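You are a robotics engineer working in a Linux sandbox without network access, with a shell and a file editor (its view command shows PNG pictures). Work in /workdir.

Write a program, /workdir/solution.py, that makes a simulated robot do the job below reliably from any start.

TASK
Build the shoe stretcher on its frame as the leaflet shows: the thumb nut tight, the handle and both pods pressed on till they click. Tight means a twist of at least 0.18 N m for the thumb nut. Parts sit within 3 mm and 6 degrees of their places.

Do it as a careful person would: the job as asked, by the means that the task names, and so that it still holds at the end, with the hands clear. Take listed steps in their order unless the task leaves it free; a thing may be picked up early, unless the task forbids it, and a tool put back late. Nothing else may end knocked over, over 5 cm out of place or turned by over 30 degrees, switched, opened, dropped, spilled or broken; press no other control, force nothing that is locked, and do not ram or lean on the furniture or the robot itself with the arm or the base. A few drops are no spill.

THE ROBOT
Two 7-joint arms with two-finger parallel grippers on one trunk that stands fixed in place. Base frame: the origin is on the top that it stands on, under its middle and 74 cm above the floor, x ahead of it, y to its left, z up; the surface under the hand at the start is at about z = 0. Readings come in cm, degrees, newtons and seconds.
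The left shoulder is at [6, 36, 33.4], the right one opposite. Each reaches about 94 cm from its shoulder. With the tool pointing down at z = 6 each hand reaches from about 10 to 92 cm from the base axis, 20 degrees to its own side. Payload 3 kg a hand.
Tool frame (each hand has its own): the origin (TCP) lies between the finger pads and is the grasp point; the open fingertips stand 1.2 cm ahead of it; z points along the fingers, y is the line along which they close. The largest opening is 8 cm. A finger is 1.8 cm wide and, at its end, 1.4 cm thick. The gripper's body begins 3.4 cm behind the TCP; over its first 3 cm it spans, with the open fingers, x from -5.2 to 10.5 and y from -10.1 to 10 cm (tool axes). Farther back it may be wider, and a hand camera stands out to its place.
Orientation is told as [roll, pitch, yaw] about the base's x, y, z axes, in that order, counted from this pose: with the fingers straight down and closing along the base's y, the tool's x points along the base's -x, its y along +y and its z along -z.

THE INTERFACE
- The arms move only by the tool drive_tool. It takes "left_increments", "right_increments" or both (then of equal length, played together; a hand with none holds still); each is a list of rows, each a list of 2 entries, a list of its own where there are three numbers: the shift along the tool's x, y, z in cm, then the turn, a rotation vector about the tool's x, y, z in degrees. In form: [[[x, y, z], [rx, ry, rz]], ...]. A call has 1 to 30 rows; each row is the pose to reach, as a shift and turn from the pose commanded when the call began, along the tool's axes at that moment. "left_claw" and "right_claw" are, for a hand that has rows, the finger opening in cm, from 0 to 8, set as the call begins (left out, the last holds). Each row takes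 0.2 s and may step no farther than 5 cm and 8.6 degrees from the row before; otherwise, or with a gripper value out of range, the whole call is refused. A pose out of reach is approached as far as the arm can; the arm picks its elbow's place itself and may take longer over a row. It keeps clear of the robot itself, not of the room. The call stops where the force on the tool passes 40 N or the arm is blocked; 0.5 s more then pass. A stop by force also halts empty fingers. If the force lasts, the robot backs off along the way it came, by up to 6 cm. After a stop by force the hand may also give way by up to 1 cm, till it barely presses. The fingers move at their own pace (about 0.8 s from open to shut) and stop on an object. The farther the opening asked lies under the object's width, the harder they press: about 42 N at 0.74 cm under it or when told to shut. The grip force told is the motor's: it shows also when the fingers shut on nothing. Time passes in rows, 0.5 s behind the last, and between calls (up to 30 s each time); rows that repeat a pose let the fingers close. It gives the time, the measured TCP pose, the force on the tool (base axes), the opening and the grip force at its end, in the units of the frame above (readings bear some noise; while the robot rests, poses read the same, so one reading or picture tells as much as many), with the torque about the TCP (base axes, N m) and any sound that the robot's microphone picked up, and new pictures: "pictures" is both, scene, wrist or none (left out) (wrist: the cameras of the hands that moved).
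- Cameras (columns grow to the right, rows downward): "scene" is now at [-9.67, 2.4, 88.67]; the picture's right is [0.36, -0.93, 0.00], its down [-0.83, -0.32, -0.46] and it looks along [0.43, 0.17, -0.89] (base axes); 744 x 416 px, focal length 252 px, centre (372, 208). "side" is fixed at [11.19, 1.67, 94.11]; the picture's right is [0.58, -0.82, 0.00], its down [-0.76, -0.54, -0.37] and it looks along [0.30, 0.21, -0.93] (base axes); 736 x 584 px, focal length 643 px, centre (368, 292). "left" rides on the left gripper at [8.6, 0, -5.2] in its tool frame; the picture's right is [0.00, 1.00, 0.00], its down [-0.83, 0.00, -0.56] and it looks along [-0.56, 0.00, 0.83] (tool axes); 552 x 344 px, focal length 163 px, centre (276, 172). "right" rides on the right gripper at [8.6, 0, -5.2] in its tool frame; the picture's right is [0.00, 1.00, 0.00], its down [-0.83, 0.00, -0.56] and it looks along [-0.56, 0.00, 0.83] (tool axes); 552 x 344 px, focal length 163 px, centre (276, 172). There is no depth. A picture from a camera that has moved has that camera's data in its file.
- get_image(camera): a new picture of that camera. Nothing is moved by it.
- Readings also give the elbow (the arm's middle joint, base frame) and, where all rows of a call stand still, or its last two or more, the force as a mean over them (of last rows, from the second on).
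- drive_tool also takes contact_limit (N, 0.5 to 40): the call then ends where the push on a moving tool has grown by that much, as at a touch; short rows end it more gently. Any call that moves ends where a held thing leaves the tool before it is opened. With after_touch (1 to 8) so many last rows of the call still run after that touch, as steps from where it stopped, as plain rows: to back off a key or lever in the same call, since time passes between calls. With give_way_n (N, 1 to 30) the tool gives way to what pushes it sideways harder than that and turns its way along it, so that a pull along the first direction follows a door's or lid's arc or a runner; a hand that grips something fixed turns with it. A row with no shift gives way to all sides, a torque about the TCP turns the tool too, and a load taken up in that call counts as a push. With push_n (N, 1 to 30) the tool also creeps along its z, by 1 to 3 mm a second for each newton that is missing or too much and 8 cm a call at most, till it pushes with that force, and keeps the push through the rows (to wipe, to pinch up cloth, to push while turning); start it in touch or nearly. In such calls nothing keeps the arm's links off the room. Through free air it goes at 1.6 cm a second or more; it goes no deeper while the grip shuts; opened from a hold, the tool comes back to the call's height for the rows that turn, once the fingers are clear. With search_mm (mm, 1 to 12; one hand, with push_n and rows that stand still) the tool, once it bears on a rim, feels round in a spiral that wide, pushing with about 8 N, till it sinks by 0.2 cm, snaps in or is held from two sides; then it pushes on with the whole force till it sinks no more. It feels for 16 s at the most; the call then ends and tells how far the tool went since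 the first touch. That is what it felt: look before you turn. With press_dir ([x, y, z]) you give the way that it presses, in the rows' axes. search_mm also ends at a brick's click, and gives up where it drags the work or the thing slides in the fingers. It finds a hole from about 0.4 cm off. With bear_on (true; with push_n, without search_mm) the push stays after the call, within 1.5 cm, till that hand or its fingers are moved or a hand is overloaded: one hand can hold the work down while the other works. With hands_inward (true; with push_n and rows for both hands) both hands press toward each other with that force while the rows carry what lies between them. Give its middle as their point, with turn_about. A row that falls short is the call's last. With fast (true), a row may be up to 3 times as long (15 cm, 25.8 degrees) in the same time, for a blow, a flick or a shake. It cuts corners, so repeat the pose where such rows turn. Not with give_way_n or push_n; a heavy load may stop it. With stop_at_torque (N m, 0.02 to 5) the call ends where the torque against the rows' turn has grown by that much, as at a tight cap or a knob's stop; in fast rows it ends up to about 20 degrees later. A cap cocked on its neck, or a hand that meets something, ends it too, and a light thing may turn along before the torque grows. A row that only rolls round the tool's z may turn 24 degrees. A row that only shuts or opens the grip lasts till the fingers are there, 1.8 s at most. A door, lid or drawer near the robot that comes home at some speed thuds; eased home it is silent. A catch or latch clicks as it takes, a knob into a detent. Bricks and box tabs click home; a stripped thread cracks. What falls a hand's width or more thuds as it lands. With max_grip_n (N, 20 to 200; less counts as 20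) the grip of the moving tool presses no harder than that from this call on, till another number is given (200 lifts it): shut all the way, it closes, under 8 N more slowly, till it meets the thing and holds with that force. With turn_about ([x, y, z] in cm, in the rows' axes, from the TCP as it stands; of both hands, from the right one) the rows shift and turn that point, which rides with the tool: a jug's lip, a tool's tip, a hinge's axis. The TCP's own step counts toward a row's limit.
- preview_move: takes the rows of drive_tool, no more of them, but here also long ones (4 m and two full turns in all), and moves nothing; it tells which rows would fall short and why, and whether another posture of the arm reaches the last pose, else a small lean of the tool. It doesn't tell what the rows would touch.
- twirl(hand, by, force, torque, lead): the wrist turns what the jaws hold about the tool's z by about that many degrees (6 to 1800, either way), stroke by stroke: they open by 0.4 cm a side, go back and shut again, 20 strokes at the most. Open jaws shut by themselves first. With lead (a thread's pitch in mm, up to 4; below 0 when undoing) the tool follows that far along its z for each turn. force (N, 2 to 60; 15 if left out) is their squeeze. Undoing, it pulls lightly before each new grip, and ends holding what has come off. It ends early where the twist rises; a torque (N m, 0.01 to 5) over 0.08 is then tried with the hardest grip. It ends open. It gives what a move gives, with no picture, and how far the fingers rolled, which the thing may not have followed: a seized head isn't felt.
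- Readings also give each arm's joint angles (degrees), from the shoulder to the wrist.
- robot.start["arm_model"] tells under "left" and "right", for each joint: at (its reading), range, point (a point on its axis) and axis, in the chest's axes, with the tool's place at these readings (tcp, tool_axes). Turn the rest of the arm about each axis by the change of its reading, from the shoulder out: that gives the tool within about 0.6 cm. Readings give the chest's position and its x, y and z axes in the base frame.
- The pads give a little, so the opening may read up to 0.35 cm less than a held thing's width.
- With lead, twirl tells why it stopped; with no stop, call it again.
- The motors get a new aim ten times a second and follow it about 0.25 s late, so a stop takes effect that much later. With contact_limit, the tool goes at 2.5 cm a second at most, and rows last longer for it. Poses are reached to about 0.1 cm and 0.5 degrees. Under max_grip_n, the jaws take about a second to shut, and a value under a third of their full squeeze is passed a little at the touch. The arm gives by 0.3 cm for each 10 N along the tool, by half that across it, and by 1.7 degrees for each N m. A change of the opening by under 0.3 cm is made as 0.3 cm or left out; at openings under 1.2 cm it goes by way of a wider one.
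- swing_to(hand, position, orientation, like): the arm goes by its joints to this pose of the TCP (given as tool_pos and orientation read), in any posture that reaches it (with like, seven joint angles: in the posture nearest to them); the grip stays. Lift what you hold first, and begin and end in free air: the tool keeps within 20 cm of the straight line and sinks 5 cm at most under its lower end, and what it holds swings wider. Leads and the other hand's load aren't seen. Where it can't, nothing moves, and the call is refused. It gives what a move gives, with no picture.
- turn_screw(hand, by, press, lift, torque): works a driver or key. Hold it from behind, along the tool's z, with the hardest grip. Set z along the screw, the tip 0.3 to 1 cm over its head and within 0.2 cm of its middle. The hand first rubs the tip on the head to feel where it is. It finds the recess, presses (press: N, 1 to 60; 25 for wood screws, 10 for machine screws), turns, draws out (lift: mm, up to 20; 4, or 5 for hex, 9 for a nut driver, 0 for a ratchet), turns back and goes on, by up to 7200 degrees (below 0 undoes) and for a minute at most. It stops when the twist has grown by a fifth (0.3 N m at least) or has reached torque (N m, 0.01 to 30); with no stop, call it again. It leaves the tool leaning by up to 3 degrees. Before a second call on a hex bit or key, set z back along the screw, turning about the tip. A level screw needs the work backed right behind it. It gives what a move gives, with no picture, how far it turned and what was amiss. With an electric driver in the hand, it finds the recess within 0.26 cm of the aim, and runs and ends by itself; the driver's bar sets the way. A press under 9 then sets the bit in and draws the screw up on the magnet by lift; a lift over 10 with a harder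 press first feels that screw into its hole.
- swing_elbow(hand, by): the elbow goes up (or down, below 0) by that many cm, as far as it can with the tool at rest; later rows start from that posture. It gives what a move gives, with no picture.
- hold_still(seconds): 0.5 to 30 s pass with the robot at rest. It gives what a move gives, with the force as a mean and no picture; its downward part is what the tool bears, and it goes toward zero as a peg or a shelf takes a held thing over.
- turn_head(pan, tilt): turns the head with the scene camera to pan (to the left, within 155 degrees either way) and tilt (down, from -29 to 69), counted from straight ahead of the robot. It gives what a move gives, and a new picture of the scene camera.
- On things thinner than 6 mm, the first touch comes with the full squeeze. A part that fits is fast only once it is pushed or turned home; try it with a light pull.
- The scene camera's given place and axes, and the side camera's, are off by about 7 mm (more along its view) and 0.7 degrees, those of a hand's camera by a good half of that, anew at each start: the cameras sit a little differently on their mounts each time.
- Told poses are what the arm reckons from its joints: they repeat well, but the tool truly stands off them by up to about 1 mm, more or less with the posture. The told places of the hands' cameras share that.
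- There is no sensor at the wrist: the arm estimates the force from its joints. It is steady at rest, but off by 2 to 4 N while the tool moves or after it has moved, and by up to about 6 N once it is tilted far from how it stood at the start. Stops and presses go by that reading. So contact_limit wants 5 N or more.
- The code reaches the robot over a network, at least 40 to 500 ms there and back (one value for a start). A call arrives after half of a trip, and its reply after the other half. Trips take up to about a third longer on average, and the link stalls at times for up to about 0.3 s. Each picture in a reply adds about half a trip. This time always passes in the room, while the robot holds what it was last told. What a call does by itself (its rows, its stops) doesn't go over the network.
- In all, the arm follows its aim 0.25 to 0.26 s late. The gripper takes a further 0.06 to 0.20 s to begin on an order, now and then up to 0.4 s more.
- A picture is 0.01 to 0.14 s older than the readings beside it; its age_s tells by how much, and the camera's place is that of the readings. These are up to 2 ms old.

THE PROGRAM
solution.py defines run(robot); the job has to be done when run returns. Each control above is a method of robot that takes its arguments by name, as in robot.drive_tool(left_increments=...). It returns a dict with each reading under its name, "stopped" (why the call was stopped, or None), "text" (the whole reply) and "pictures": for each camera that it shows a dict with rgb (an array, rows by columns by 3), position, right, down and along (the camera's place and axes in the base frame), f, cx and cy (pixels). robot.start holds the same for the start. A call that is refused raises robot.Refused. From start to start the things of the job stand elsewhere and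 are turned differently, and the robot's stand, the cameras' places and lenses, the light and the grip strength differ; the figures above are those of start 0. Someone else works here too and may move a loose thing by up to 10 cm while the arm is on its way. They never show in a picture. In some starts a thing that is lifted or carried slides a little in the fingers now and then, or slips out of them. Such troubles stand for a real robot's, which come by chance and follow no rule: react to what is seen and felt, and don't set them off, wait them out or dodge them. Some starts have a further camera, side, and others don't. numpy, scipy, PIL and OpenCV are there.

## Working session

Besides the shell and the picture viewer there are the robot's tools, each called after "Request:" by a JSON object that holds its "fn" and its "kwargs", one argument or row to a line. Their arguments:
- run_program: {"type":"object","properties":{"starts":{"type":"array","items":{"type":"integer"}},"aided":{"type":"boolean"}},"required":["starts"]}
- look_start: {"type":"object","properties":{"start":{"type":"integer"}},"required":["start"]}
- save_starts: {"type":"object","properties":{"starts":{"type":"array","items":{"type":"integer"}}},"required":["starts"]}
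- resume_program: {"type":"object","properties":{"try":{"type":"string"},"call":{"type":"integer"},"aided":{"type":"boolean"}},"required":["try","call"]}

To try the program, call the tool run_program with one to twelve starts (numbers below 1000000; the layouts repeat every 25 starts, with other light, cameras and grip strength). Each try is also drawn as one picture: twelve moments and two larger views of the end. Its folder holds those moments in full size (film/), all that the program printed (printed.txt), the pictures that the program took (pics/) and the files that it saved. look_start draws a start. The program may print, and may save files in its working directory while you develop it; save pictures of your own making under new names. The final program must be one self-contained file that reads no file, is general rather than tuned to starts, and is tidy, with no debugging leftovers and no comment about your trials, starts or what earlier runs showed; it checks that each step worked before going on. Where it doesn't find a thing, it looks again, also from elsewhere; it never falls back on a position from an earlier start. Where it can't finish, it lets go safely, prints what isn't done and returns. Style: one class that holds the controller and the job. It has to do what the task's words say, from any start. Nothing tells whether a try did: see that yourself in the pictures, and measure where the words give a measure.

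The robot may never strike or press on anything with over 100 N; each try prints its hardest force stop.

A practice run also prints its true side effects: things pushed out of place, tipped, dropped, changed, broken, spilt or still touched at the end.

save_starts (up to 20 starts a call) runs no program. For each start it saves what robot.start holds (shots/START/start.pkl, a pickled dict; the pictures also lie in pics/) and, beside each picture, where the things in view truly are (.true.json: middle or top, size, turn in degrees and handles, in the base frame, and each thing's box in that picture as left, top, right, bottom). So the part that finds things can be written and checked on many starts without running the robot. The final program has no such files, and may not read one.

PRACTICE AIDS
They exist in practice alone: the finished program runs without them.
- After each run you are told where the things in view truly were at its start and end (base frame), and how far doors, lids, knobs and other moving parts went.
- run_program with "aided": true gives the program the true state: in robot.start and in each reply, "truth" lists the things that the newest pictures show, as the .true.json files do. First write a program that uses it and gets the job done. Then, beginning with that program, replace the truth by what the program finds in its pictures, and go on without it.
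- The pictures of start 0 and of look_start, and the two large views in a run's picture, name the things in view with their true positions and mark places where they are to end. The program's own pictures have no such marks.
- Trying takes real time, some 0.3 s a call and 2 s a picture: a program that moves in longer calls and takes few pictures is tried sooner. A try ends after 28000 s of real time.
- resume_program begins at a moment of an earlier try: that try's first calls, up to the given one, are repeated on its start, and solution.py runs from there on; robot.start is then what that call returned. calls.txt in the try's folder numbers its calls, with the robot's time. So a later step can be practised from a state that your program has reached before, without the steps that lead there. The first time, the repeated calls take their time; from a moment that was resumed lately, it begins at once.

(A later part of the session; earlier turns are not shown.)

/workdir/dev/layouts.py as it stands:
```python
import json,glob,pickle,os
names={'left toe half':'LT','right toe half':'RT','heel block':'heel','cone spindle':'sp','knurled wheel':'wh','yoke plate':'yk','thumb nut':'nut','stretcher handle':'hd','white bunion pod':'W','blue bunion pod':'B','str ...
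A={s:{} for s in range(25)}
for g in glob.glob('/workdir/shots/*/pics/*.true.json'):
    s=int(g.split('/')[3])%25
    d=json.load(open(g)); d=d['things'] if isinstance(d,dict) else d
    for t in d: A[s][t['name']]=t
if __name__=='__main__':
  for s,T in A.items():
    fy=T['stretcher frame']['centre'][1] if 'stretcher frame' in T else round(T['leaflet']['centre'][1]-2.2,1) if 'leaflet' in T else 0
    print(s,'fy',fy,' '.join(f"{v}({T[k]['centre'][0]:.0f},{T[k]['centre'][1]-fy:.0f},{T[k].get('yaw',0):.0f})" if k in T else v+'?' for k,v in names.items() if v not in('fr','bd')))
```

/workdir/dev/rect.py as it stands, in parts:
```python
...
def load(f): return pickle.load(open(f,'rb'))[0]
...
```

```bash
cd /workdir; cat src/c_arm.py src/d_vision.py
```

```text
# ---------------------------------------------------------------- arm kinematics

def arm_chain(model, chest):
    """The joints of robot.start["arm_model"] in the base frame."""
    tool = np.eye(4)
    tool[:3, :3] = Rotation.from_matrix(np.transpose(model["tool_axes"])).as_matrix()
    tool[:3, 3] = np.add(model["tcp"], chest)
    axis = unit(np.array(model["axis"], float))
    cross = np.cross(np.eye(3), axis[:, None])
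    low, high = np.transpose(model["range"])
    return Record(at=np.array(model["at"]), low=low, high=high, axis=axis, cross=cross, square=cross @ cross,
                  point=np.add(model["point"], chest), tool=tool)


def forward(chain, joints):
    """Tool poses, joint points and joint axes for rows of joint angles."""
    angle = np.radians(joints - chain.at)[..., None, None]
    turns = np.eye(3) + np.sin(angle) * chain.cross + (1 - np.cos(angle)) * chain.square
    R, t = np.tile(np.eye(3), (len(joints), 1, 1)), np.zeros((len(joints), 3))
    points, axes = [], []
    for i in range(7):
        points.append(R @ chain.point[i] + t)
        axes.append(R @ chain.axis[i])
        R = R @ turns[:, i]
        t = points[-1] - R @ chain.point[i]
    tool = np.tile(np.eye(4), (len(joints), 1, 1))
    tool[:, :3, :3], tool[:, :3, 3] = R @ chain.tool[:3, :3], R @ chain.tool[:3, 3] + t
    return tool, np.stack(points, 1), np.stack(axes, 1)


def inverse(chain, goal, joints, rounds):
    """Moves rows of joint angles by least steps toward a tool pose; tells which of them got there."""
    for remaining in range(rounds, -1, -1):
        tool, points, axes = forward(chain, joints)
        turn = Rotation.from_matrix(goal[:3, :3] @ tool[:, :3, :3].transpose(0, 2, 1)).as_rotvec()
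        error = np.c_[goal[:3, 3] - tool[:, :3, 3], 20 * turn]
        if not remaining:
            return joints, norm(error, axis=1) < 0.15
        J = np.concatenate([np.cross(axes, tool[:, None, :3, 3] - points), 20 * axes], 2)
        pinned = (joints <= chain.low + 3) | (joints >= chain.high - 3)
        J = J * np.where(pinned, 0.3, 1)[..., None]
        move = np.degrees(J @ np.linalg.solve(J.transpose(0, 2, 1) @ J + np.eye(6), error[..., None]))[..., 0]
        move *= np.minimum(1, 30 / (np.abs(move).max(1, keepdims=True) + 1e-9))
        joints = np.clip(joints + move, chain.low + 3, chain.high - 3)


def arm_balls(chain, joints):
    """Centres of balls of LINK_RADIUS that fill the arm: 7 round the shoulder, 8 to the forearm, 6 at the wrist."""
    tool, p, axis = forward(chain, joints)
    shoulder, upper, elbow, wrist = p[:, 1], p[:, 2], p[:, 3], p[:, 5]
    tcp, z = tool[:, :3, 3], tool[:, :3, 2]
    fore = wrist - 38.4 * unit(np.sign(((wrist - elbow) * axis[:, 4]).sum(1, keepdims=True)) * axis[:, 4])
    balls = [shoulder - (0, 0, h) for h in (27, 18, 9)] + [shoulder + s * axis[:, 1] for s in (-7, 7)]
    balls += [shoulder + s * (upper - shoulder) for s in (0.35, 0.7)] + [elbow + s * axis[:, 3] for s in (-6, 6)]
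    balls += [fore + s * (wrist - fore) + side * axis[:, 5] for s, side in ((0.3, 0), (0.45, 0), (0.6, 2), (0.75, 4))]
    balls += [wrist + 7 * axis[:, 5], wrist + 3 * axis[:, 5], wrist] + [tcp - s * z for s in (24, 19, 14)]
    balls += [carry_rows(tool, (0, y, -7)) for y in (-6, 6)] + [carry_rows(tool, (7, 0, -6))]
    return np.stack(balls, 1)


def carry_rows(poses, point):
    return poses[:, :3, :3] @ np.array(point, float) + poses[:, :3, 3]



# ---------------------------------------------------------------- pictures

PALM_ROW = 286
NOTHING = np.zeros((0, 3, 3))

# Ranges of brightness, warmth (red against blue) and purple (both against green), as logarithms against the table top.
PAINTS = {
    "wood": [(-2, 2), (0.07, 0.42), (-0.12, 0.08)],
    "steel": [(-0.9, 2), (-0.6, -0.17), (0, 0.25)],
    "white": [(-0.35, 2), (-0.5, -0.12), (0, 0.2)],
    "black": [(-3, -0.05), (-0.7, -0.2), (0.02, 0.28)],
    "brass": [(-2, 2), (0.2, 1.5), (-1, -0.14)],
    "blue": [(-2, 2), (-2, -0.62), (0.1, 0.6)],
    "red": [(-3, 1), (0.1, 2), (0.4, 2)],
}


def camera_pose(picture):
    T = pose(picture["position"])
    T[:3, :3] = Rotation.from_matrix(np.transpose([picture[k] for k in ("right", "down", "along")])).as_matrix()
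    return T


def project(view, points):
    local = (points - view.camera[:3, 3]) @ view.camera[:3, :3]
    return view.centre + view.f * local[..., :2] / np.maximum(local[..., 2:], 1)


def sample(image, pixels, method=cv2.INTER_LINEAR):
    """Values at any array of pixels; zero outside of the picture."""
    flat = pixels.reshape(-1, 2).astype(np.float32)
    rows = np.resize(flat, (len(flat) // 256 + 1, 256, 2))
    values = cv2.remap(image, rows, None, method).reshape(-1, *image.shape[2:])
    return values[:len(flat)].reshape(pixels.shape[:-1] + image.shape[2:])


def fingers(opening):
    """The two fingers as solids in the tool frame."""
    levels = ((1.15, 0.9, 0, 1.6), (-0.6, 0.95, 0, 1.7), (-2.4, 1.1, 0.7, 2.9), (-3.4, 1.1, 0.7, 2.9))
    return [np.array([box(-x, x, side * (opening / 2 + inner), side * (opening / 2 + outer), z, z)[0]
                      for z, x, inner, outer in levels]) for side in (-1, 1)]


def tints(image):
    red, green, blue = cv2.split(np.log(cv2.GaussianBlur(image, (0, 0), 0.8) + 12))
    light = (red + green + blue) / 3
    tint = cv2.merge([light, red - blue + 0.12 * light, red + blue - 2 * green])
    middle = tint[:215:4, 60:-60:4].reshape(-1, 3)
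    low, high = np.percentile(middle[:, 1], [40, 80])
    return tint - np.median(middle[(middle[:, 1] >= low) & (middle[:, 1] <= high)], 0)


def ridges(tint):
    """For each pixel, how clearly an edge runs near it, as a vector of the doubled angle of its normal."""
    dx, dy = (cv2.Sobel(tint, -1, *order, scale=1 / 8) * np.float32([1, 1.5, 1.5]) for order in ((1, 0), (0, 1)))
    doubled = np.dstack([(dx * dx - dy * dy).sum(2), (2 * dx * dy).sum(2)])
    return cv2.GaussianBlur(doubled / (norm(doubled, axis=2, keepdims=True) + 0.04 ** 2), (0, 0), 1.3)


def paint_map(view, paint):
    """For each pixel, how well it fits a paint and whether it is free. Washed-out pixels tell nothing about the pale paints."""
    if paint not in view.paints:
        low, high = np.float32(PAINTS[paint]).T
        inside = np.minimum(view.tint - low, high - view.tint) / np.float32([0.5, 0.1, 0.08])
        fits = np.clip(inside + 0.5, 0, 1).prod(2)
        if paint not in ("black", "blue", "red"):
            fits = np.maximum(fits, np.clip((view.image.max(2) - 238) / 25, 0, 0.5))
        view.paints[paint] = np.dstack([fits * view.free, view.free])
    return view.paints[paint]


def make_view(picture, tool, opening, mount):
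    image = picture["rgb"].astype(np.float32)
    solids = [carry(tool, rings) for rings in fingers(opening)]
    view = Record(image=image, tint=tints(image), paints={}, tool=tool, camera=tool @ mount, f=picture["f"],
                  centre=np.array([picture["cx"], picture["cy"]]) - 0.5,
                  fingers=np.concatenate([faces(rings)[0] for rings in solids]))
    free = np.zeros(image.shape[:2], np.uint8)
    free[:PALM_ROW] = 1
    for rings in solids:
        cv2.fillConvexPoly(free, cv2.convexHull(project(view, rings.reshape(-1, 3)).astype(np.int32)), 0)
    view.free = cv2.erode(free, np.ones((5, 5), np.uint8)).astype(np.float32)
    view.ridges = np.dstack([ridges(view.tint) * view.free[..., None], view.free])
    return view


def worth(view, points):
    """How much a picture tells about points: nothing where they are covered or far off."""
    distance = norm(points - view.camera[:3, 3], axis=-1)
    return sample(view.free, project(view, points)) * np.clip((58 - distance) / 40, 0, 1) ** 2


# ---------------------------------------------------------------- measuring a pose

def drawn(edges, eye):
    """Which edge samples show as an outline or a crease, from one eye or from rows of them (the thing's axes)."""
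    eye = np.float32(np.insert(eye, 3, 1, axis=-1) / norm(eye - edges.point.mean(0), axis=-1, keepdims=True))
    left, right = eye @ edges.left, eye @ edges.right
    return (left * right < 0) | (np.minimum(left, right) > edges.least)


def hidden(eye, points, triangles, slack):
    """Which points lie more than slack behind a triangle."""
    corners = (triangles - eye).astype(np.float32)
    normal = np.cross(corners[:, 1] - corners[:, 0], corners[:, 2] - corners[:, 0])
    depth = (normal * corners[:, 0]).sum(1)
    corners, normal, depth = corners[depth < 0], normal[depth < 0], depth[depth < 0]
    ray = points - eye
    ray = (ray * (1 - slack / norm(ray, axis=1))[:, None]).astype(np.float32)
    hit = ray @ normal.T < depth
    for i in range(3):
        hit &= ray @ np.cross(corners[:, i], corners[:, i - 2]).T < 0
    return hit.any(1)


def edge_near(view, pixels, normal, reach):
    """How far along the normals the likeliest edges lie, and their contrast."""
    steps = np.arange(-reach - 1, reach + 1.01, 0.5)
    beside = normal[:, ::-1] * (1, -1) * np.array([-0.8, 0, 0.8])[:, None, None]
    profile = sample(view.image, (pixels + beside)[:, :, None] + steps[:, None] * normal[:, None], cv2.INTER_CUBIC).mean(0)
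    change = profile[:, 2:] - profile[:, :-2]
    slope = np.sqrt((change ** 2).mean(2) + 4 * change.var(2))
    peak = (slope[:, 1:-1] >= slope[:, :-2]) & (slope[:, 1:-1] > slope[:, 2:])
    merit = peak * np.sqrt(slope[:, 1:-1]) * np.exp(-0.5 * (steps[2:-2] / (0.8 * reach)) ** 2)
    best, rows = merit.argmax(1), np.arange(len(pixels))
    before, top, after = (slope[rows, best + k] for k in range(3))
    offset = steps[best + 2] + 0.5 * np.clip(0.5 * (before - after) / (before - 2 * top + after - 1e-9), -0.5, 0.5)
    return offset, peak.any(1) * top / (profile.mean((1, 2)) + 25)


def match(shape, T, view, covers, reach):
    """Pairs a thing's edges with those of a picture; reach is in cm at the thing."""
    edges, eye = shape.fine, view.camera[:3, 3]
    index = np.flatnonzero(drawn(edges, carry(inv(T), eye)))
    points = carry(T, edges.point[index])
    pixels = project(view, points)
    depth = (points - eye) @ view.camera[:3, 2]
    tangent = (project(view, points + 0.05 * edges.tangent[index] @ T[:3, :3].T) - pixels) / 0.05
    length = norm(tangent, axis=1) * edges.length[index]
    keep = (pixels > 5).all(1) & (pixels < (view.image.shape[1] - 6, PALM_ROW)).all(1) & (depth > 2) & (length > 0.3)
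    keep[keep] = ~hidden(eye, points[keep], carry(T, shape.triangles), np.where(edges.is_rim[index[keep]], 1.3, 0.25))
    keep[keep] = ~hidden(eye, points[keep], np.concatenate([view.fingers, covers]), 0.15)
    points, pixels, depth, normal = points[keep], pixels[keep], depth[keep], unit(tangent[keep])[:, ::-1] * (1, -1)
    span = np.round(np.clip(reach * view.f / max(norm(carry(T, shape.centre) - eye), 8), 1.5, 14))
    offset, contrast = edge_near(view, pixels, normal, span)
    slope = np.c_[view.f * normal, -(normal * (pixels - view.centre)).sum(1)] / depth[:, None]
    return Record(points=points, pixels=pixels, slope=slope @ view.camera[:3, :3].T, offset=offset,
                  length=np.minimum(length[keep], 4) / 4, sure=np.minimum(contrast / 0.09, 1) ** 2,
                  tolerance=np.full(len(offset), span / 4))


def joined(matches):
    return Record(**{key: np.concatenate([vars(m)[key] for m in matches]) for key in vars(matches[0])})


def rates(found, frame):
    """Pixels that matched edges move for each cm and degree of a step in the given frame."""
    slope = found.slope @ frame[:3, :3]
    return np.c_[slope, np.radians(np.cross(carry(inv(frame), found.points), slope))]


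def best_step(J, found, pull, spread):
    """Robust least squares with a prior that lies at pull."""
    step = np.zeros(len(spread))
    for power in (1, 1, 1, 2, 2, 2):
        weight = found.length * found.sure / (1 + ((found.offset - J @ step) / found.tolerance) ** 2) ** power
        step = np.linalg.solve((J.T * weight) @ J + np.diag(spread ** -2.0), (J.T * weight) @ found.offset + pull / spread ** 2)
    return step


def refine(shape, T, views, covers, spread, reaches, prior=None, axes=np.eye(4)):
    """The pose that fits the pictures best. Spread: how far it may lie from the prior, along and about the axes."""
    prior = T if prior is None else prior
    for reach in reaches:
        found = joined([match(shape, T, view, covers, reach) for view in views])
        pivot = shifted(axes, carry(T, shape.centre) - axes[:3, 3])
        step = best_step(rates(found, pivot), found, step_of(inv(pivot) @ prior @ inv(T) @ pivot), np.array(spread, float))
        T = pivot @ nudge(step) @ inv(pivot) @ T
    return T


def support(shape, T, views, covers):
    """The share of a thing's edges that the pictures bear out."""
    found = joined([match(shape, T, view, covers, 0.3) for view in views])
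    return (found.length * found.sure * np.exp(-found.offset ** 2 / 2)).sum() / (found.length.sum() + 1)


def calibrate(frame, views, mount):
    """The pose of the frame and the camera's true mount, from pictures of the frame from several sides."""
    told, level = mount, at_height(pose(frame[:3, 3], yaw=heading(frame)), 0)
    for reach in (0.9, 0.7, 0.5, 0.4, 0.3, 0.2, 0.2, 0.15, 0.15):
        matches = [match(SHAPES["frame"], frame, view, NOTHING, reach) for view in views]
        found = joined(matches)
        J = np.c_[rates(found, frame), -np.concatenate([rates(m, view.camera) for m, view in zip(matches, views)])]
        step = best_step(J, found, np.r_[step_of(inv(frame) @ level), step_of(inv(mount) @ told)],
                         np.array([3, 3, 0.02, 0.1, 0.1, 10, 0.4, 0.4, 0.6, 0.4, 0.4, 0.4]))
        frame, mount = frame @ nudge(step[:6]), mount @ nudge(step[6:])
        for view in views:
            view.camera = view.tool @ mount
    return frame, mount


# ---------------------------------------------------------------- finding a thing

def likeness(shape, poses, views):
    """How well the three best pictures of each of many poses show a thing there: shares for its edges and its paint."""
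    edges = shape.coarse
    weights = np.array([worth(view, poses[:, :3, :3] @ shape.centre + poses[:, :3, 3]) for view in views])
    weights *= weights >= np.sort(weights, 0)[-3:][0]
    sums = np.zeros((2 + 2 * len(shape.coats), len(poses)))
    for view, weight in zip(views, weights):
        rows = np.flatnonzero(weight)
        seen = (inv(view.camera) @ poses[rows])[:, :3].astype(np.float32)
        eye = -np.einsum("nji,nj->ni", seen[..., :3], seen[..., 3])

        def pixels(points, shown):
            points = np.c_[points, np.ones(len(points))].astype(np.float32)
            x, y, z = ((seen[:, axis] @ points.T).ravel()[shown] for axis in range(3))
            return np.stack([x, y], 1) * (view.f / np.maximum(z, 1))[:, None] + np.float32(view.centre)

        def add(slot, shown, count, values):
            sums[slot, rows] += weight[rows] * np.bincount(shown // count, values, len(rows))

        shown, count = np.flatnonzero(drawn(edges, eye)), len(edges.point)
        at = pixels(edges.point, shown)
        x, y = (pixels(edges.point + edges.tangent * edges.length[:, None] / 10, shown) - at).T
        length = np.hypot(x, y) + 1e-6
        across, diagonal, free = sample(view.ridges, at).T
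        add(0, shown, count, ((y * y - x * x) * across - 2 * x * y * diagonal) / length)
        add(1, shown, count, length * free)
        for k, (paint, (points, normals)) in enumerate(shape.coats.items(), 1):
            shown = np.flatnonzero(unit(eye - shape.centre) @ normals.T > 0.3)
            for slot, values in enumerate(sample(paint_map(view, paint), pixels(points, shown)).T):
                add(2 * k + slot, shown, len(points), values)
    shares = sums[::2] / (sums[1::2] + 0.1 * sums[1::2].max(1, keepdims=True) + 1e-6)
    return shares[0], shares[1:].mean(0)


def turned_about(poses, point, turns, shifts):
    """Rows of poses, each turned about a point of the thing and shifted, both in the base frame's axes."""
    moved = poses.copy()
    moved[:, :3, :3] = Rotation.from_rotvec(turns, degrees=True).as_matrix() @ poses[:, :3, :3]
    moved[:, :3, 3] += (poses[:, :3, :3] - moved[:, :3, :3]) @ point + shifts
    return moved


def leaders(poses, merit, count, cell):
    """The best poses, no two of them alike."""
    order = np.argsort(-merit)
    keys = np.round(np.c_[poses[:, :3, 3] / cell, 1.5 * poses[:, :3, 0]][order])
    return order[np.sort(np.unique(keys, axis=0, return_index=True)[1])[:count]]


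def guesses(shape, stances, views, area, loose, rng):
    """Likely poses of a thing that stands in an area (two corners) as in one of the stances, give or take loose."""
    paint, (points, _) = list(shape.coats.items())[-1]
    core, around = points.mean(0), (int(6 * np.ptp(points, axis=0).max()) | 1,) * 2
    spots = np.mgrid[area[0][0]:area[1][0]:0.4, area[0][1]:area[1][1]:0.4].transpose(1, 2, 0)
    heights = np.round(stances[:, 2, :3] @ core + stances[:, 2, 3], 0 if len(stances) > 9 else 1)
    poses = []
    for height in np.unique(heights):
        places = np.insert(spots, 2, height, axis=2)
        weights = [worth(view, places) for view in views]
        heat = sum(w * sample(paint_map(view, paint), project(view, places))[..., 0] for w, view in zip(weights, views))
        heat /= sum(weights) + 0.05
        heat = np.maximum(heat - cv2.blur(heat, around), 0.02).ravel() ** 3
        count = int(3000 * np.mean(heights == height) * (1 + loose)) + 1
        chosen = rng.choice(stances[heights == height], count)
        shifts = rng.choice(places.reshape(-1, 3), count, p=heat / heat.sum()) - chosen[:, :3, :3] @ core - chosen[:, :3, 3]
        poses.append(turned_about(chosen, core, np.outer(rng.uniform(-180, 180, count), (0, 0, 1)), shifts * (1, 1, 0)))
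    poses = np.concatenate(poses)
    for scale in (1, 0.7, 0.5, 0.35, 0.25):
        best = leaders(poses, sum(likeness(shape, poses, views)), int(90 * scale ** 2 * (1 + loose)), 1.5)
        kept = np.repeat(poses[best], int(12 / scale), 0)
        noise = scale * rng.normal(size=(len(kept), 6)) * rng.uniform(0, 1.3, (len(kept), 1))
        turns = noise[:, 3:] * (loose, loose, 1) * np.minimum(90 / shape.radius, 40)
        poses = turned_about(kept, core, turns, noise[:, :3] * (1, 1, loose) * (0.4 + 0.06 * shape.radius))
    return poses[leaders(poses, sum(likeness(shape, poses, views)), 4, 1.5)]
```

```bash
cd /workdir; cat dev/lib.py dev/t_find.py dev/t_fit.py; python dev/layouts.py | head -40; cat solution.py
```

```text
import sys,pickle,glob,time,json
import numpy as np,cv2
sys.path.insert(0,'/workdir/dev')
for _f in sorted(glob.glob('/workdir/src/[a-y]_*.py')):
    exec(compile(open(_f).read(),_f,'exec'),globals())
np.set_printoptions(precision=2,suppress=True,linewidth=200)
TN={'left toe half':'left half','right toe half':'right half','heel block':'heel','cone spindle':'spindle','knurled wheel':'wheel','yoke plate':'yoke','thumb nut':'nut','stretcher handle':'handle','white bunion pod':'white pod','blue bunion pod':'blue pod','stretcher frame':'frame'}
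def true_pose(n,t):
    c,y=t['centre'],t['yaw']
    if n=='frame': return pose((c[0],c[1],0),yaw=y)
    if 'half' in n: return pose(c,yaw=y)@pose((0,-1.9 if n[0]=='l' else 1.9,-2.2))
    if n=='heel': return pose(c,yaw=y)@pose((-.07,0,-2.2))
    if n=='yoke': return pose(c,yaw=y)
    if n=='nut': return pose(c,pitch=90)
    return pose(c,yaw=y+180)
def truths(V):
    out={}
    for p,d,T in V:
        for t in (T['things'] if isinstance(T,dict) else T):
            if t['name'] in TN: out[TN[t['name']]]=true_pose(TN[t['name']],t)
    return out
def grid(ims,n):
    h=max(i.shape[0] for i in ims); w=max(i.shape[1] for i in ims)
    ims=[cv2.copyMakeBorder(i,0,h-i.shape[0],0,w-i.shape[1],cv2.BORDER_CONSTANT) for i in ims]
    while len(ims)%n: ims.append(ims[0]*0)
    return np.vstack([np.hstack(ims[i:i+n]) for i in range(0,len(ims),n)])
def load_survey(f):
    V,start,scene=pickle.load(open(f,'rb'))
    tools=[tool_pose(d['left_tool_pos'],*d['left_orientation']) for p,d,t in V]
    mount=inv(tools[0])@camera_pose(V[0][0])
    return [make_view(p,T,d['left_opening'],mount) for (p,d,t),T in zip(V,tools)],mount,truths(V)
def crop(view,items,size=220,covers=None,pad=8):
    ms=[match(SHAPES[n],T,view,NOTHING if covers is None else covers,.3) for n,T in items]; uv=ms[0].pixels
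    if len(uv)<3: return np.zeros((size,size,3),np.uint8)
    lo=np.maximum(uv.min(0).astype(int)-pad,0); hi=uv.max(0).astype(int)+pad
    im=view.image[lo[1]:hi[1],lo[0]:hi[0],::-1]; k=size/max(im.shape[:2]); im=cv2.resize(np.clip(im*max(1,110/im.mean()),0,255).astype(np.uint8),None,fx=k,fy=k,interpolation=cv2.INTER_CUBIC)
    for m in ms:
        for p,w,o in zip(m.pixels,m.sure,m.offset): cv2.circle(im,tuple(np.round(((p-lo+.5)*k-.5)*8).astype(int)),7,(0,255,0) if w>.4 and abs(o)<1 else (255,0,255),-1,cv2.LINE_AA,3)
    return np.ascontiguousarray(im[::-1,::-1])
exec(open('/workdir/dev/lib.py').read())
DB=pickle.load(open('/workdir/dev/db.pk','rb')); rng=np.random.default_rng(0)
ST={'frame':[pose()],'left half':[pose()],'right half':[pose()],'heel':[pose()],'spindle':[pose((0,0,2.65)),pose((0,0,.75),pitch=-2.4)],'yoke':[pose((0,0,1.75)),pose((0,0,.15))],'nut':[pose((0,0,.7),pitch=90)],
'wheel':[pose((0,0,3.4)),pose((0,0,1.92)),pose((0,0,.7),pitch=90)],'handle':[pose((0,0,2.58)),pose((0,0,1.23))],'white pod':[pose((0,0,.8))],'blue pod':[pose((0,0,.8))]}
for s in list(DB)[int(sys.argv[1])::2]:
    views,mount,tr=load_survey(f'/workdir/runs/019_start{s}/survey.pkl'); M,W=DB[s]; fy=W['frame'][1,3]; o=[]; t=time.time()
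    for n in ST:
        S=SHAPES[n]
        if n=='frame': vs=views[:1]; spots=((15,-20),(55,65))
        else: vs=views[1:]; spots=((7,fy-27),(65,fy+38))
        G=guesses(S,np.array(ST[n]),vs,spots,0,rng); res=[]
        for T in G:
            c=carry(T,S.centre); near=sorted(vs,key=lambda v:-worth(v,c))[:4]; near=[v for v in near if worth(v,c)>0] or near
            T=refine(S,T,near,NOTHING,[1,1,.2,4,4,20],[.4,.25,.15]); e,p=likeness(S,T[None],near)
            d=norm(carry(T,S.centre)-carry(W[n],S.centre)); a=np.degrees(np.arccos(np.clip(T[:3,0]@W[n][:3,0],-1,1))); a=min(a,180-a) if n=='wheel' else a
            res.append((support(S,T,near,NOTHING),e[0],p[0],d<(.5 if n!='frame' else 1.5) and a<15))
        good=[r for r in res if r[3]]; bad=[r for r in res if not r[3]]; key=lambda r:r[0]+r[1]+r[2]
        f=lambda r:'%d/%d/%d'%tuple(100*x for x in max(r,key=key)[:3]) if r else '-'
        o.append(f"{n[:2]}{'' if max(res,key=key)[3] else '!!!'} {f(good)} ({f(bad)})")
        for v in views: v.camera=v.tool@M
    print(s,' '.join(o),'%.0fs'%(time.time()-t),flush=True)
exec(open('/workdir/dev/lib.py').read())
DB={};ims=[]
for f in sorted(glob.glob('/workdir/runs/019*/survey.pkl')):
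    views,mount,tr=load_survey(f); t=time.time()
    F,M=calibrate(tr['frame'],views[1:],mount); views[0].camera=views[0].tool@M
    W={'frame':F}; o=[]
    for n,T in tr.items():
        if n=='frame': continue
        c=carry(T,SHAPES[n].centre)
        vs=sorted([v for v in views if sample(v.free,project(v,c[None]))[0]>.9],key=lambda v:norm(v.camera[:3,3]-c))[:5]
        cands=[T@pose(yaw=a) for a in range(0,360,45)] if 'pod' in n else [T,pose(T[:3,3],yaw=90)] if n=='wheel' else [T]
        cands=[refine(SHAPES[n],C,vs,NOTHING,[1,1,.3,5,5,20],[.5,.3,.2,.15]) for C in cands]
        s=[support(SHAPES[n],C,vs,NOTHING) for C in cands]; B=cands[int(np.argmax(s))]; W[n]=B
        d=carry(B,SHAPES[n].centre)-c
        o.append(f"{n[:7]} {d[0]:.2f},{d[1]:.2f},{d[2]:.2f} {(heading(B)-heading(T)+180)%360-180 if n!='nut' else 0:.0f} s{max(s):.2f}/{len(vs)}")
        ims.append(crop(vs[0],[(n,B)],160))
    DB[f[23:26]]=(M,W)
    print(f[23:26],' | '.join(o).replace('0.','.'),'%.0fs'%(time.time()-t))
pickle.dump(DB,open('/workdir/dev/db.pk','wb'))
cv2.imwrite('/workdir/pics/v1.png',grid(ims[:80],10))
0 fy 14.8 LT(48,-15,-60) RT(25,-20,-121) heel(49,27,-63) sp(26,12,77) wh(49,17,92) yk(49,11,-88) nut(42,-2,-20) hd(29,25,77) W(42,18,-110) B(35,17,176)
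1 fy 14.8 LT(46,-11,-88) RT(24,-12,-97) heel(39,29,-154) sp(28,11,88) wh(50,21,148) yk(50,14,-89) nut(47,1,96) hd(28,25,88) W(30,-5,-5) B(37,-22,134)
2 fy 9.8 LT(45,-20,-79) RT(22,-18,-98) heel(48,30,6) sp(24,10,87) wh(45,20,97) yk(46,14,-83) nut(29,-8,-125) hd(25,24,87) W(28,11,-11) B(31,-18,84)
3 fy 9.8 LT(52,-14,-90) RT(24,-14,-85) heel(40,28,172) sp(28,15,88) wh(47,19,94) yk(48,13,-86) nut(11,8,-21) hd(29,29,88) W(16,1,-41) B(40,-20,-120)
4 fy 9.8 LT(49,-19,-109) RT(19,-11,-88) heel(46,31,-85) sp(19,9,78) wh(45,18,91) yk(45,12,-89) nut(31,20,9) hd(22,22,78) W(27,-10,-89) B(30,-3,149)
5 fy 9.8 LT(49,-17,-88) RT(16,-8,-119) heel(43,32,-8) sp(28,10,89) wh(45,18,85) yk(45,12,-94) nut(45,25,178) hd(29,23,89) W(50,4,58) B(36,22,5)
6 fy 29.8 LT(46,-19,-88) RT(27,-19,-75) heel(48,26,108) sp(22,7,113) wh(45,18,90) yk(45,12,-90) nut(36,20,-173) hd(17,19,113) W(35,30,-65) B(39,-15,-28)
7 fy 19.8 LT(50,-21,-91) RT(23,-14,-117) heel(28,31,-106) sp(24,9,112) wh(45,13,92) yk(45,7,-88) nut(49,25,173) hd(18,21,112) W(47,19,-102) B(22,-4,-62)
8 fy 9.8 LT(50,-18,-88) RT(28,-19,-121) heel(34,22,-42) sp(18,7,73) wh(48,19,94) yk(49,12,-86) nut(42,22,-110) hd(22,20,73) W(43,26,123) B(42,-15,-86)
9 fy 9.8 LT(44,-18,-75) RT(26,-21,-111) heel(10,1,-41) sp(27,10,82) wh(47,19,97) yk(48,13,-83) nut(47,-7,127) hd(28,24,82) W(13,-9,-123) B(50,26,9)
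10 fy 9.8 LT(49,-20,-80) RT(25,-11,-123) heel(50,28,-163) sp(20,11,72) wh(50,17,87) yk(49,11,-93) nut(38,20,-173) hd(25,24,72) W(32,16,111) B(43,13,123)
11 fy 9.8 LT(48,-17,-105) RT(19,-12,-53) heel(32,31,-164) sp(23,8,79) wh(49,22,85) yk(48,15,-95) nut(37,19,85) hd(26,22,79) W(29,-10,-165) B(43,-5,150)
12 fy 9.8 LT(44,-16,-88) RT(23,-11,-117) heel(35,25,-174) sp(20,7,76) wh(47,19,95) yk(48,12,-85) nut(31,18,-150) hd(23,21,76) W(32,-17,-106) B(38,19,7)
13 fy 9.8 LT(43,-15,-90) RT(20,-14,-100) heel(35,19,-138) sp(17,5,66) wh(44,23,101) yk(45,17,-79) nut(42,31,-81) hd(23,18,66) W(54,26,7) B(62,28,-135)
14 fy 14.8 LT(48,-19,-77) RT(18,-12,-78) heel(53,29,-37) sp(25,5,89) wh(49,19,79) yk(48,13,-101) nut(46,-6,-88) hd(26,19,89) W(32,0,-134) B(12,-1,-59)
15 fy 9.8 LT(48,-20,-90) RT(22,-17,-89) heel(34,26,-118) sp(22,4,98) wh(48,19,90) yk(48,12,-90) nut(30,-7,-25) hd(20,18,98) W(52,6,149) B(38,17,154)
16 fy -35.2 LT(49,34,-115) RT(20,44,-70) heel(39,75,16) sp(23,63,108) wh(49,73,84) yk(49,66,-89) nut(34,38,-153) hd(19,76,108) W(42,66,-117) B(50,80,-91)
17 fy 9.8 LT(50,-14,-104) RT(26,-8,-97) heel(39,24,124) sp(27,12,99) wh(49,18,93) yk(50,11,-87) nut(54,33,42) hd(25,26,99) W(41,17,137) B(31,-0,120)
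18 fy 9.8 LT(50,-12,-101) RT(27,-11,-64) heel(52,30,-166) sp(28,11,98) wh(50,20,90) yk(50,14,-90) nut(42,24,-71) hd(26,24,98) W(17,0,-8) B(34,20,93)
19 fy 9.8 LT(43,-21,-91) RT(27,-16,-73) heel(32,18,144) sp(20,8,79) wh(49,18,91) yk(49,12,-89) nut(41,16,148) hd(23,22,79) W(30,1,34) B(30,26,112)
20 fy -25.2 LT(50,40,-96) RT(15,46,-82) heel(38,78,73) sp(22,64,96) wh(49,73,92) yk(49,67,-88) nut(35,34,-17) hd(21,78,96) W(21,86,-31) B(49,80,-52)
21 fy 9.8 LT(49,-21,-78) RT(28,-18,-72) heel(30,30,-100) sp(26,6,90) wh(44,22,100) yk(45,16,-80) nut(49,-5,165) hd(26,20,90) W(20,-7,-22) B(37,22,-54)
22 fy 9.8 LT(49,-20,-105) RT(24,-16,-86) heel(47,28,0) sp(27,12,98) wh(48,18,91) yk(48,12,-89) nut(21,-4,-39) hd(25,26,98) W(33,-22,-37) B(42,8,116)
23 fy 14.8 LT(52,-15,-88) RT(29,-14,-84) heel(36,26,44) sp(23,6,104) wh(46,19,92) yk(46,13,-88) nut(33,35,44) hd(20,19,104) W(30,15,-79) B(38,-19,110)
24 fy -15.2 LT(52,41,-90) RT(30,36,-90) heel(10,81,64) sp(21,60,96) wh(47,73,98) yk(48,66,-82) nut(38,81,145) hd(19,73,96) W(27,70,-3) B(44,31,30)
"""Builds the shoe stretcher on its frame with two arms and their hand cameras.

Lengths are in cm, angles in degrees. A pose is a 4 x 4 matrix. Every part is a small mesh; it is
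found and measured by matching the edges of that mesh with the pictures.
"""
from itertools import product
from types import SimpleNamespace as Record

import cv2
import numpy as np
from numpy.linalg import inv, norm
from scipy.ndimage import maximum_filter
from scipy.spatial.transform import Rotation


# ---------------------------------------------------------------- poses

def unit(v):
    return v / (norm(v, axis=-1, keepdims=True) + 1e-12)


def pose(shift=(0, 0, 0), roll=0, pitch=0, yaw=0):
    T = np.eye(4)
    T[:3, :3] = Rotation.from_euler("xyz", [roll, pitch, yaw], degrees=True).as_matrix()
    T[:3, 3] = shift
    return T


def nudge(step):
    """The pose of a shift and a rotation vector."""
    T = np.eye(4)
    T[:3, :3] = Rotation.from_rotvec(step[3:], degrees=True).as_matrix()
    T[:3, 3] = step[:3]
    return T


def step_of(T):
    return np.r_[T[:3, 3], Rotation.from_matrix(T[:3, :3]).as_rotvec(degrees=True)]


def apart(A, B):
    """Distance and angle between two poses."""
    step = step_of(inv(A) @ B)
    return norm(step[:3]), norm(step[3:])


def carry(T, points):
    return np.asarray(points, float) @ T[:3, :3].T + T[:3, 3]


def shifted(T, shift):
    T = T.copy()
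    T[:3, 3] += shift
    return T


def raised(T, height):
    return shifted(T, (0, 0, height))


def at_height(T, z):
    return raised(T, z - T[2, 3])


def heading(T):
    return np.degrees(np.arctan2(T[1, 0], T[0, 0]))


def line(A, B, cm, degrees):
    """Poses from A (left out) to B in even steps no longer than those given."""
    step = step_of(inv(A) @ B)
    count = int(np.ceil(max(norm(step[:3]) / cm, norm(step[3:]) / degrees, 1e-3)))
    return [A @ nudge(step * (i + 1) / count) for i in range(count)]


DOWN = np.diag([-1.0, 1, -1, 1])
FLIP = np.diag([-1.0, -1, 1, 1])


def tool_pose(position, roll=0, pitch=0, yaw=0):
    return pose(position, roll, pitch, yaw) @ DOWN

import pickle
class Ex:
    def __init__(s,robot):
        s.r=robot; s.last=robot.start
    def T(s,h): return tool_pose(s.last[h+'_tool_pos'],*s.last[h+'_orientation'])
    def say(s,h,tag):
        l=s.last; extra={k:v for k,v in l.items() if not(k.startswith(('left_','right_','chest','head')) or k in('text','pictures','truth','clock','stopped','stops so far') or 'joints allow' in k or k.startswith('stopped in'))}
        print(tag,l['clock'],h,l[h+'_tool_pos'],l[h+'_orientation'],'F',l[h+'_ft_force'],'M',l[h+'_moment'],'open',l[h+'_opening'],l[h+'_grip_force'],str(l['stopped'])[:90] if l['stopped'] else '',extra or '')
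    def drive(s,h,poses,claw=None,tag='',**kw):
        A=inv(s.T(h)); rows=[[list(x[:3]),list(x[3:])] for x in (step_of(A@P) for P in poses)]
        if claw is not None: kw[h+'_claw']=claw
        s.last=s.r.drive_tool(**{h+'_increments':rows},**kw)
        if tag or s.last['stopped']: s.say(h,tag)
    def go(s,h,*goals,cm=4.5,deg=8,rest=0,**kw):
        P=[];A=s.T(h)
        for G in goals: P+=line(A,G,cm,deg); A=G
        P+=[A]*rest
        while len(P)>30:
            s.drive(h,P[:25],claw=kw.get('claw')); P=P[25:]
        s.drive(h,P,**kw)
    def grip(s,h,claw,**kw): s.drive(h,[s.T(h)],claw=claw,tag='grip',**kw)
    def exact(s,h,G,**kw):
        s.go(h,G,rest=1,**kw); s.go(h,G,rest=1,tag='at')
    def truth(s,*names,cam='side'):
        r=s.r.get_image(camera=cam); T=r['truth']; T=T['things'] if isinstance(T,dict) else T
        out=[]
        for t in T:
            if any((' '+n) in ' '+t['name'] for n in names): print('   TRUE',*[v for k,v in t.items() if k not in('box','size')]); out.append(t)
        return out[0] if out else None
    def snap(s,h,name):
        r=s.r.get_image(camera=h); pickle.dump((r['pictures'][h],{k:v for k,v in s.last.items() if k!='pictures'},r.get('truth')),open(name+'.pkl','wb'))
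F=pose((36.5,14.8,0),yaw=-90)
def top(x,y,z,yaw=180): return pose((x,y,z),yaw=yaw)@DOWN
def flat(t,dz=0): return pose(t['centre'],yaw=t['yaw'])@pose((0,0,-dz))
def pick(e,h,name,Pof,g,wide,up=9,**kw):
    P=Pof(e.truth(name) or START[name])
    for k in range(3):
        G=P@g
        e.go(h,at_height(e.T(h),max(e.T(h)[2,3],14)),at_height(G,14),claw=wide) if k==0 else e.go(h,at_height(G,10))
        e.go(h,at_height(G,9))
        P2=Pof(e.truth(name,cam=h)); d=apart(P,P2)[0]; P=P2
        if d<.3: break
    G=P@g
    e.go(h,raised(G,2)); e.exact(h,G); e.grip(h,0,**kw); e.go(h,raised(G,up),tag='lifted')
START={n:dict(centre=c,yaw=y,tilt=0) for n,c,y in [('left toe',(47.7,0,2.2),-60),('right toe',(25,-5.7,2.2),-121),('cone',(25.7,26.8,2.6),77),('heel',(48.6,41.9,2.2),-63),('yoke',(48.9,25.6,1.8),-88),('thumb',(42,12.6,.7),0),('wheel',(48.7,32,3.4),92),('handle',(28.7,40.2,2.6),77),('white',(42.1,32.7,.8),-110),('blue',(34.9,31.9,.8),176)]}

def place(e,h,name,Pof,W,g,hover,release,extra=-.2):
    e.go(h,at_height(e.T(h),13),at_height(W@g,13)); e.exact(h,raised(W@g,hover+.3)); e.snap(h,'over_'+name)
    Q=W@inv(Pof(e.truth(name,cam=h)))@e.T(h)
    e.exact(h,raised(Q,hover))
    e.go(h,raised(Q,extra),cm=.3,contact_limit=8,tag='down'); e.truth(name,cam=h); print('short by',e.T(h)[2,3]-Q[2,3])
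    e.snap(h,'down_'+name)
    if release:
        e.grip(h,e.last[h+'_opening']+release); e.go(h,at_height(Q,12),cm=1.5,tag='up'); e.truth(name,cam=h); e.snap(h,'done_'+name)
def run(robot):
    e=Ex(robot); h='left'; V=[]
    def look():
        r=robot.get_image(camera=h); V.append((r['pictures'][h],{k:v for k,v in e.last.items() if k!='pictures'},r.get('truth'))); return r['truth']
    e.go('right',at_height(e.T('right'),36),tool_pose((38,-52,36)))
    e.go(h,tool_pose((36,22,32)),rest=2)
    T=look(); T=T['things'] if isinstance(T,dict) else T
    fy=[t for t in T if t['name']=='stretcher frame'][0]['centre'][1]
    for x,y,z,yaw in [(34,-16,19,0),(34,2,14,0),(34,24,19,0),(35,29,19,-90),(35,3,14,-90),(35,-15,19,-90),(32,-14,19,-179),(37,0,14,-179),(34,22,19,-179)]:
        yaw=max(yaw,np.degrees(np.arctan2(fy+y-36,x-6))-200)
        e.go(h,tool_pose((x,fy+y,z),yaw=yaw),rest=2); look()
    pickle.dump((V,{k:v for k,v in robot.start.items() if k!='pictures'},robot.start['pictures']['scene']),open('survey.pkl','wb'))
```

View /workdir/start0/pics/000_side.png

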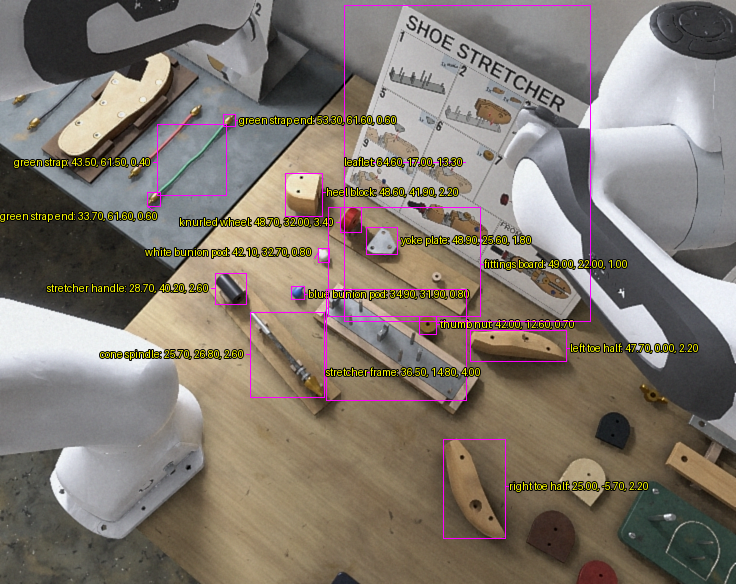

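```bash
cd /workdir; cat dev/ex2.py; cat dev/layouts.py; ls runs; ls shots | head -50
```

```text
import pickle
class Ex:
    def __init__(s,robot):
        s.r=robot; s.last=robot.start
    def T(s,h): return tool_pose(s.last[h+'_tool_pos'],*s.last[h+'_orientation'])
    def say(s,h,tag):
        l=s.last; extra={k:v for k,v in l.items() if not(k.startswith(('left_','right_','chest','head')) or k in('text','pictures','truth','clock','stopped','stops so far') or 'joints allow' in k or k.startswith('stopped in'))}
        print(tag,l['clock'],h,l[h+'_tool_pos'],l[h+'_orientation'],'F',l[h+'_ft_force'],'M',l[h+'_moment'],'open',l[h+'_opening'],l[h+'_grip_force'],str(l['stopped'])[:90] if l['stopped'] else '',extra or '')
    def drive(s,h,poses,claw=None,tag='',**kw):
        A=inv(s.T(h)); rows=[[list(x[:3]),list(x[3:])] for x in (step_of(A@P) for P in poses)]
        if claw is not None: kw[h+'_claw']=claw
        s.last=s.r.drive_tool(**{h+'_increments':rows},**kw)
        if tag or s.last['stopped']: s.say(h,tag)
    def go(s,h,*goals,cm=4.5,deg=8,rest=0,**kw):
        P=[];A=s.T(h)
        for G in goals: P+=line(A,G,cm,deg); A=G
        P+=[A]*rest
        while len(P)>30:
            s.drive(h,P[:25],claw=kw.get('claw')); P=P[25:]
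        s.drive(h,P,**kw)
    def grip(s,h,claw,**kw): s.drive(h,[s.T(h)],claw=claw,tag='grip',**kw)
    def exact(s,h,G,**kw):
        s.go(h,G,rest=1,**kw); s.go(h,G,rest=1,tag='at')
    def truth(s,*names,cam='side'):
        r=s.r.get_image(camera=cam); T=r['truth']; T=T['things'] if isinstance(T,dict) else T
        out=[]
        for t in T:
            if any((' '+n) in ' '+t['name'] for n in names): print('   TRUE',*[v for k,v in t.items() if k not in('box','size')]); out.append(t)
        return out[0] if out else None
    def snap(s,h,name):
        r=s.r.get_image(camera=h); pickle.dump((r['pictures'][h],{k:v for k,v in s.last.items() if k!='pictures'},r.get('truth')),open(name+'.pkl','wb'))
F=pose((36.5,14.8,0),yaw=-90)
def top(x,y,z,yaw=180): return pose((x,y,z),yaw=yaw)@DOWN
def flat(t,dz=0): return pose(t['centre'],yaw=t['yaw'])@pose((0,0,-dz))
def pick(e,h,name,Pof,g,wide,up=9,**kw):
    P=Pof(e.truth(name) or START[name])
    for k in range(3):
        G=P@g
        e.go(h,at_height(e.T(h),max(e.T(h)[2,3],14)),at_height(G,14),claw=wide) if k==0 else e.go(h,at_height(G,10))
        e.go(h,at_height(G,9))
        P2=Pof(e.truth(name,cam=h)); d=apart(P,P2)[0]; P=P2
        if d<.3: break
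    G=P@g
    e.go(h,raised(G,2)); e.exact(h,G); e.grip(h,0,**kw); e.go(h,raised(G,up),tag='lifted')
START={n:dict(centre=c,yaw=y,tilt=0) for n,c,y in [('left toe',(47.7,0,2.2),-60),('right toe',(25,-5.7,2.2),-121),('cone',(25.7,26.8,2.6),77),('heel',(48.6,41.9,2.2),-63),('yoke',(48.9,25.6,1.8),-88),('thumb',(42,12.6,.7),0),('wheel',(48.7,32,3.4),92),('handle',(28.7,40.2,2.6),77),('white',(42.1,32.7,.8),-110),('blue',(34.9,31.9,.8),176)]}

def place(e,h,name,Pof,W,g,hover,release,extra=-.2):
    e.go(h,at_height(e.T(h),13),at_height(W@g,13)); e.exact(h,raised(W@g,hover+.3)); e.snap(h,'over_'+name)
    Q=W@inv(Pof(e.truth(name,cam=h)))@e.T(h)
    e.exact(h,raised(Q,hover))
    e.go(h,raised(Q,extra),cm=.3,contact_limit=8,tag='down'); e.truth(name,cam=h); print('short by',e.T(h)[2,3]-Q[2,3])
    e.snap(h,'down_'+name)
    if release:
        e.grip(h,e.last[h+'_opening']+release); e.go(h,at_height(Q,12),cm=1.5,tag='up'); e.truth(name,cam=h); e.snap(h,'done_'+name)
import json,glob,pickle,os
names={'left toe half':'LT','right toe half':'RT','heel block':'heel','cone spindle':'sp','knurled wheel':'wh','yoke plate':'yk','thumb nut':'nut','stretcher handle':'hd','white bunion pod':'W','blue bunion pod':'B','stretcher frame':'fr','fittings board':'bd'}
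A={s:{} for s in range(25)}
for g in glob.glob('/workdir/shots/*/pics/*.true.json'):
    s=int(g.split('/')[3])%25
    d=json.load(open(g)); d=d['things'] if isinstance(d,dict) else d
    for t in d: A[s][t['name']]=t
if __name__=='__main__':
  for s,T in A.items():
    fy=T['stretcher frame']['centre'][1] if 'stretcher frame' in T else round(T['leaflet']['centre'][1]-2.2,1) if 'leaflet' in T else 0
    print(s,'fy',fy,' '.join(f"{v}({T[k]['centre'][0]:.0f},{T[k]['centre'][1]-fy:.0f},{T[k].get('yaw',0):.0f})" if k in T else v+'?' for k,v in names.items() if v not in('fr','bd')))
003_start6
004_start0
005_start0
007_start0
008_start20
009_start0
010_start0
011_start0
012_start0
013_start0
014_start0
015_start0
016_start0
017_start2
018_start0
019_start101
019_start103
019_start106
019_start107
019_start109
019_start113
019_start114
019_start116
019_start117
019_start120
019_start123
019_start124
0
1
10
100040
10038
1035
11
12
13
131
14
15
16
17
18
19
2
20
20039
2036
21
22
23
232
24
25
26
27
28
29
3
333
4
434
5
500041
5037
6
7
8
9
900042
900043
900044
999999
```

```bash
cd /workdir; cat dev/t_kin.py | head -70; python - <<'E'
import pickle
s=pickle.load(open('shots/0/start.pkl','rb'))
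print([k for k in s]); m=s['arm_model']['left']
for k,v in m.items(): print(k,v)
E
```

```text
import pickle,time
exec(open('/workdir/src/a_math.py').read()+open('/workdir/src/c_arm.py').read())
d=pickle.load(open('/workdir/shots/0/start.pkl','rb'))
ch={h:arm_chain(d['arm_model'][h],d['chest position']) for h in ('left','right')}
def follow(h,q,poses):
    q=np.array([q],float); T=forward(ch[h],q)[0][0]
    for P in poses:
        for X in line(T,P,2,5): q,ok=inverse(ch[h],X,q,2)
        T=P
    return q.round(1),ok
print(follow('left',ch['left'].at,[tool_pose((40,17,30))]),'[-1.3, -29.4, 29.6, 149.5, 16.5, 57.7, 16.3]')
print(follow('right',ch['right'].at,[tool_pose((40,-35,32))]),'[16.5, -38.3, -14.1, 155.3, -9.7, 62.5, 9.8]')
d=pickle.load(open('/workdir/shots/20/start.pkl','rb'))
print(follow('right',d['arm_model']['right']['at'],[tool_pose((40,-30,32)),tool_pose((30,-8,15),yaw=90),tool_pose((30,14,12),0,-60,90)]))
for h in ch:
  T,p,a=forward(ch[h],np.array([[0,0,0,90,0,90,0.]])); print(h,T[0].round(2),p[0].round(1),a[0].round(2),sep='\n')
['stopped', 'text', 'clock', 'left_tool_pos', 'left_orientation', 'left_ft_force', 'left_moment', 'left_opening', 'left_grip_force', 'left_joint angles', 'left_elbow', 'right_tool_pos', 'right_orientation', 'right_ft_force', 'right_moment', 'right_opening', 'right_grip_force', 'right_joint angles', 'right_elbow', 'chest position', 'chest axes', 'head pan, tilt', 'pictures', 'arm_model']
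at [-20.76, -23.26, 0.1, 144.27, 0.13, 58.95, -20.53]
range [[-164.0, 164.0], [-99.0, 99.0], [-164.0, 164.0], [6.0, 174.0], [-164.0, 164.0], [-33.0, 179.0], [-209.0, 119.0]]
point [[6.0, 36.0, 0.0], [6.0, 36.0, 0.0], [-5.67, 31.58, 29.04], [1.43, 34.25, 32.29], [36.19, 47.38, 19.58], [36.19, 47.38, 19.58], [44.43, 50.48, 8.88]]
axis [[0.0, 0.0, -1.0], [-0.3545, 0.9351, 0.0], [0.3692, 0.14, -0.9187], [-0.353, 0.9356, 0.0007], [-0.8018, -0.3028, 0.5152], [-0.354, 0.9352, -0.0012], [-0.001, 0.0009, 1.0]]
slides [False, False, False, False, False, False, False]
tcp [44.44, 50.47, -1.12]
tool_axes [[-1.0, -0.0036, -0.001], [-0.0036, 1.0, -0.0009], [0.001, -0.0009, -1.0]]
```

```bash
cd /workdir; ls -t /tmp/*.py /tmp/*.pk* 2>/dev/null | head; ls -t runs/017_start2 runs/018_start0 | head -30; grep -rl "7.7\|ball" /tmp/*.py dev/*.py 2>/dev/null; head -c 1500 runs/017_start2/solution.py 2>/dev/null | tail -c 300
```

```text
/tmp/col.pk
/tmp/job.py
/tmp/a.py
runs/018_start0:
film
done_handle.pkl
pics
printed.txt
in_handle.pkl
on_handle.pkl
over_handle.pkl
handle_held.pkl
done_cone.pkl
down_cone.pkl
over_cone.pkl
pod_done.pkl
pod_left.pkl
pod_down.pkl
pod_over2.pkl
pod_over.pkl
pod_held.pkl
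pod_pre.pkl
done_left toe.pkl
down_left toe.pkl
over_left toe.pkl
pod_staged.pkl
pod_end.pkl
solution.py
calls.txt
film.png

runs/017_start2:
film
/tmp/a.py
dev/ex2.py
dev/t_kin.py
= step_of(inv(A) @ B)
    return norm(step[:3]), norm(step[3:])


def carry(T, points):
    return np.asarray(points, float) @ T[:3, :3].T + T[:3, 3]


def shifted(T, shift):
    T = T.copy()
    T[:3, 3] += shift
    return T


def raised(T, height):
    return shifted(T, (0, 0, height))


def at_h
```

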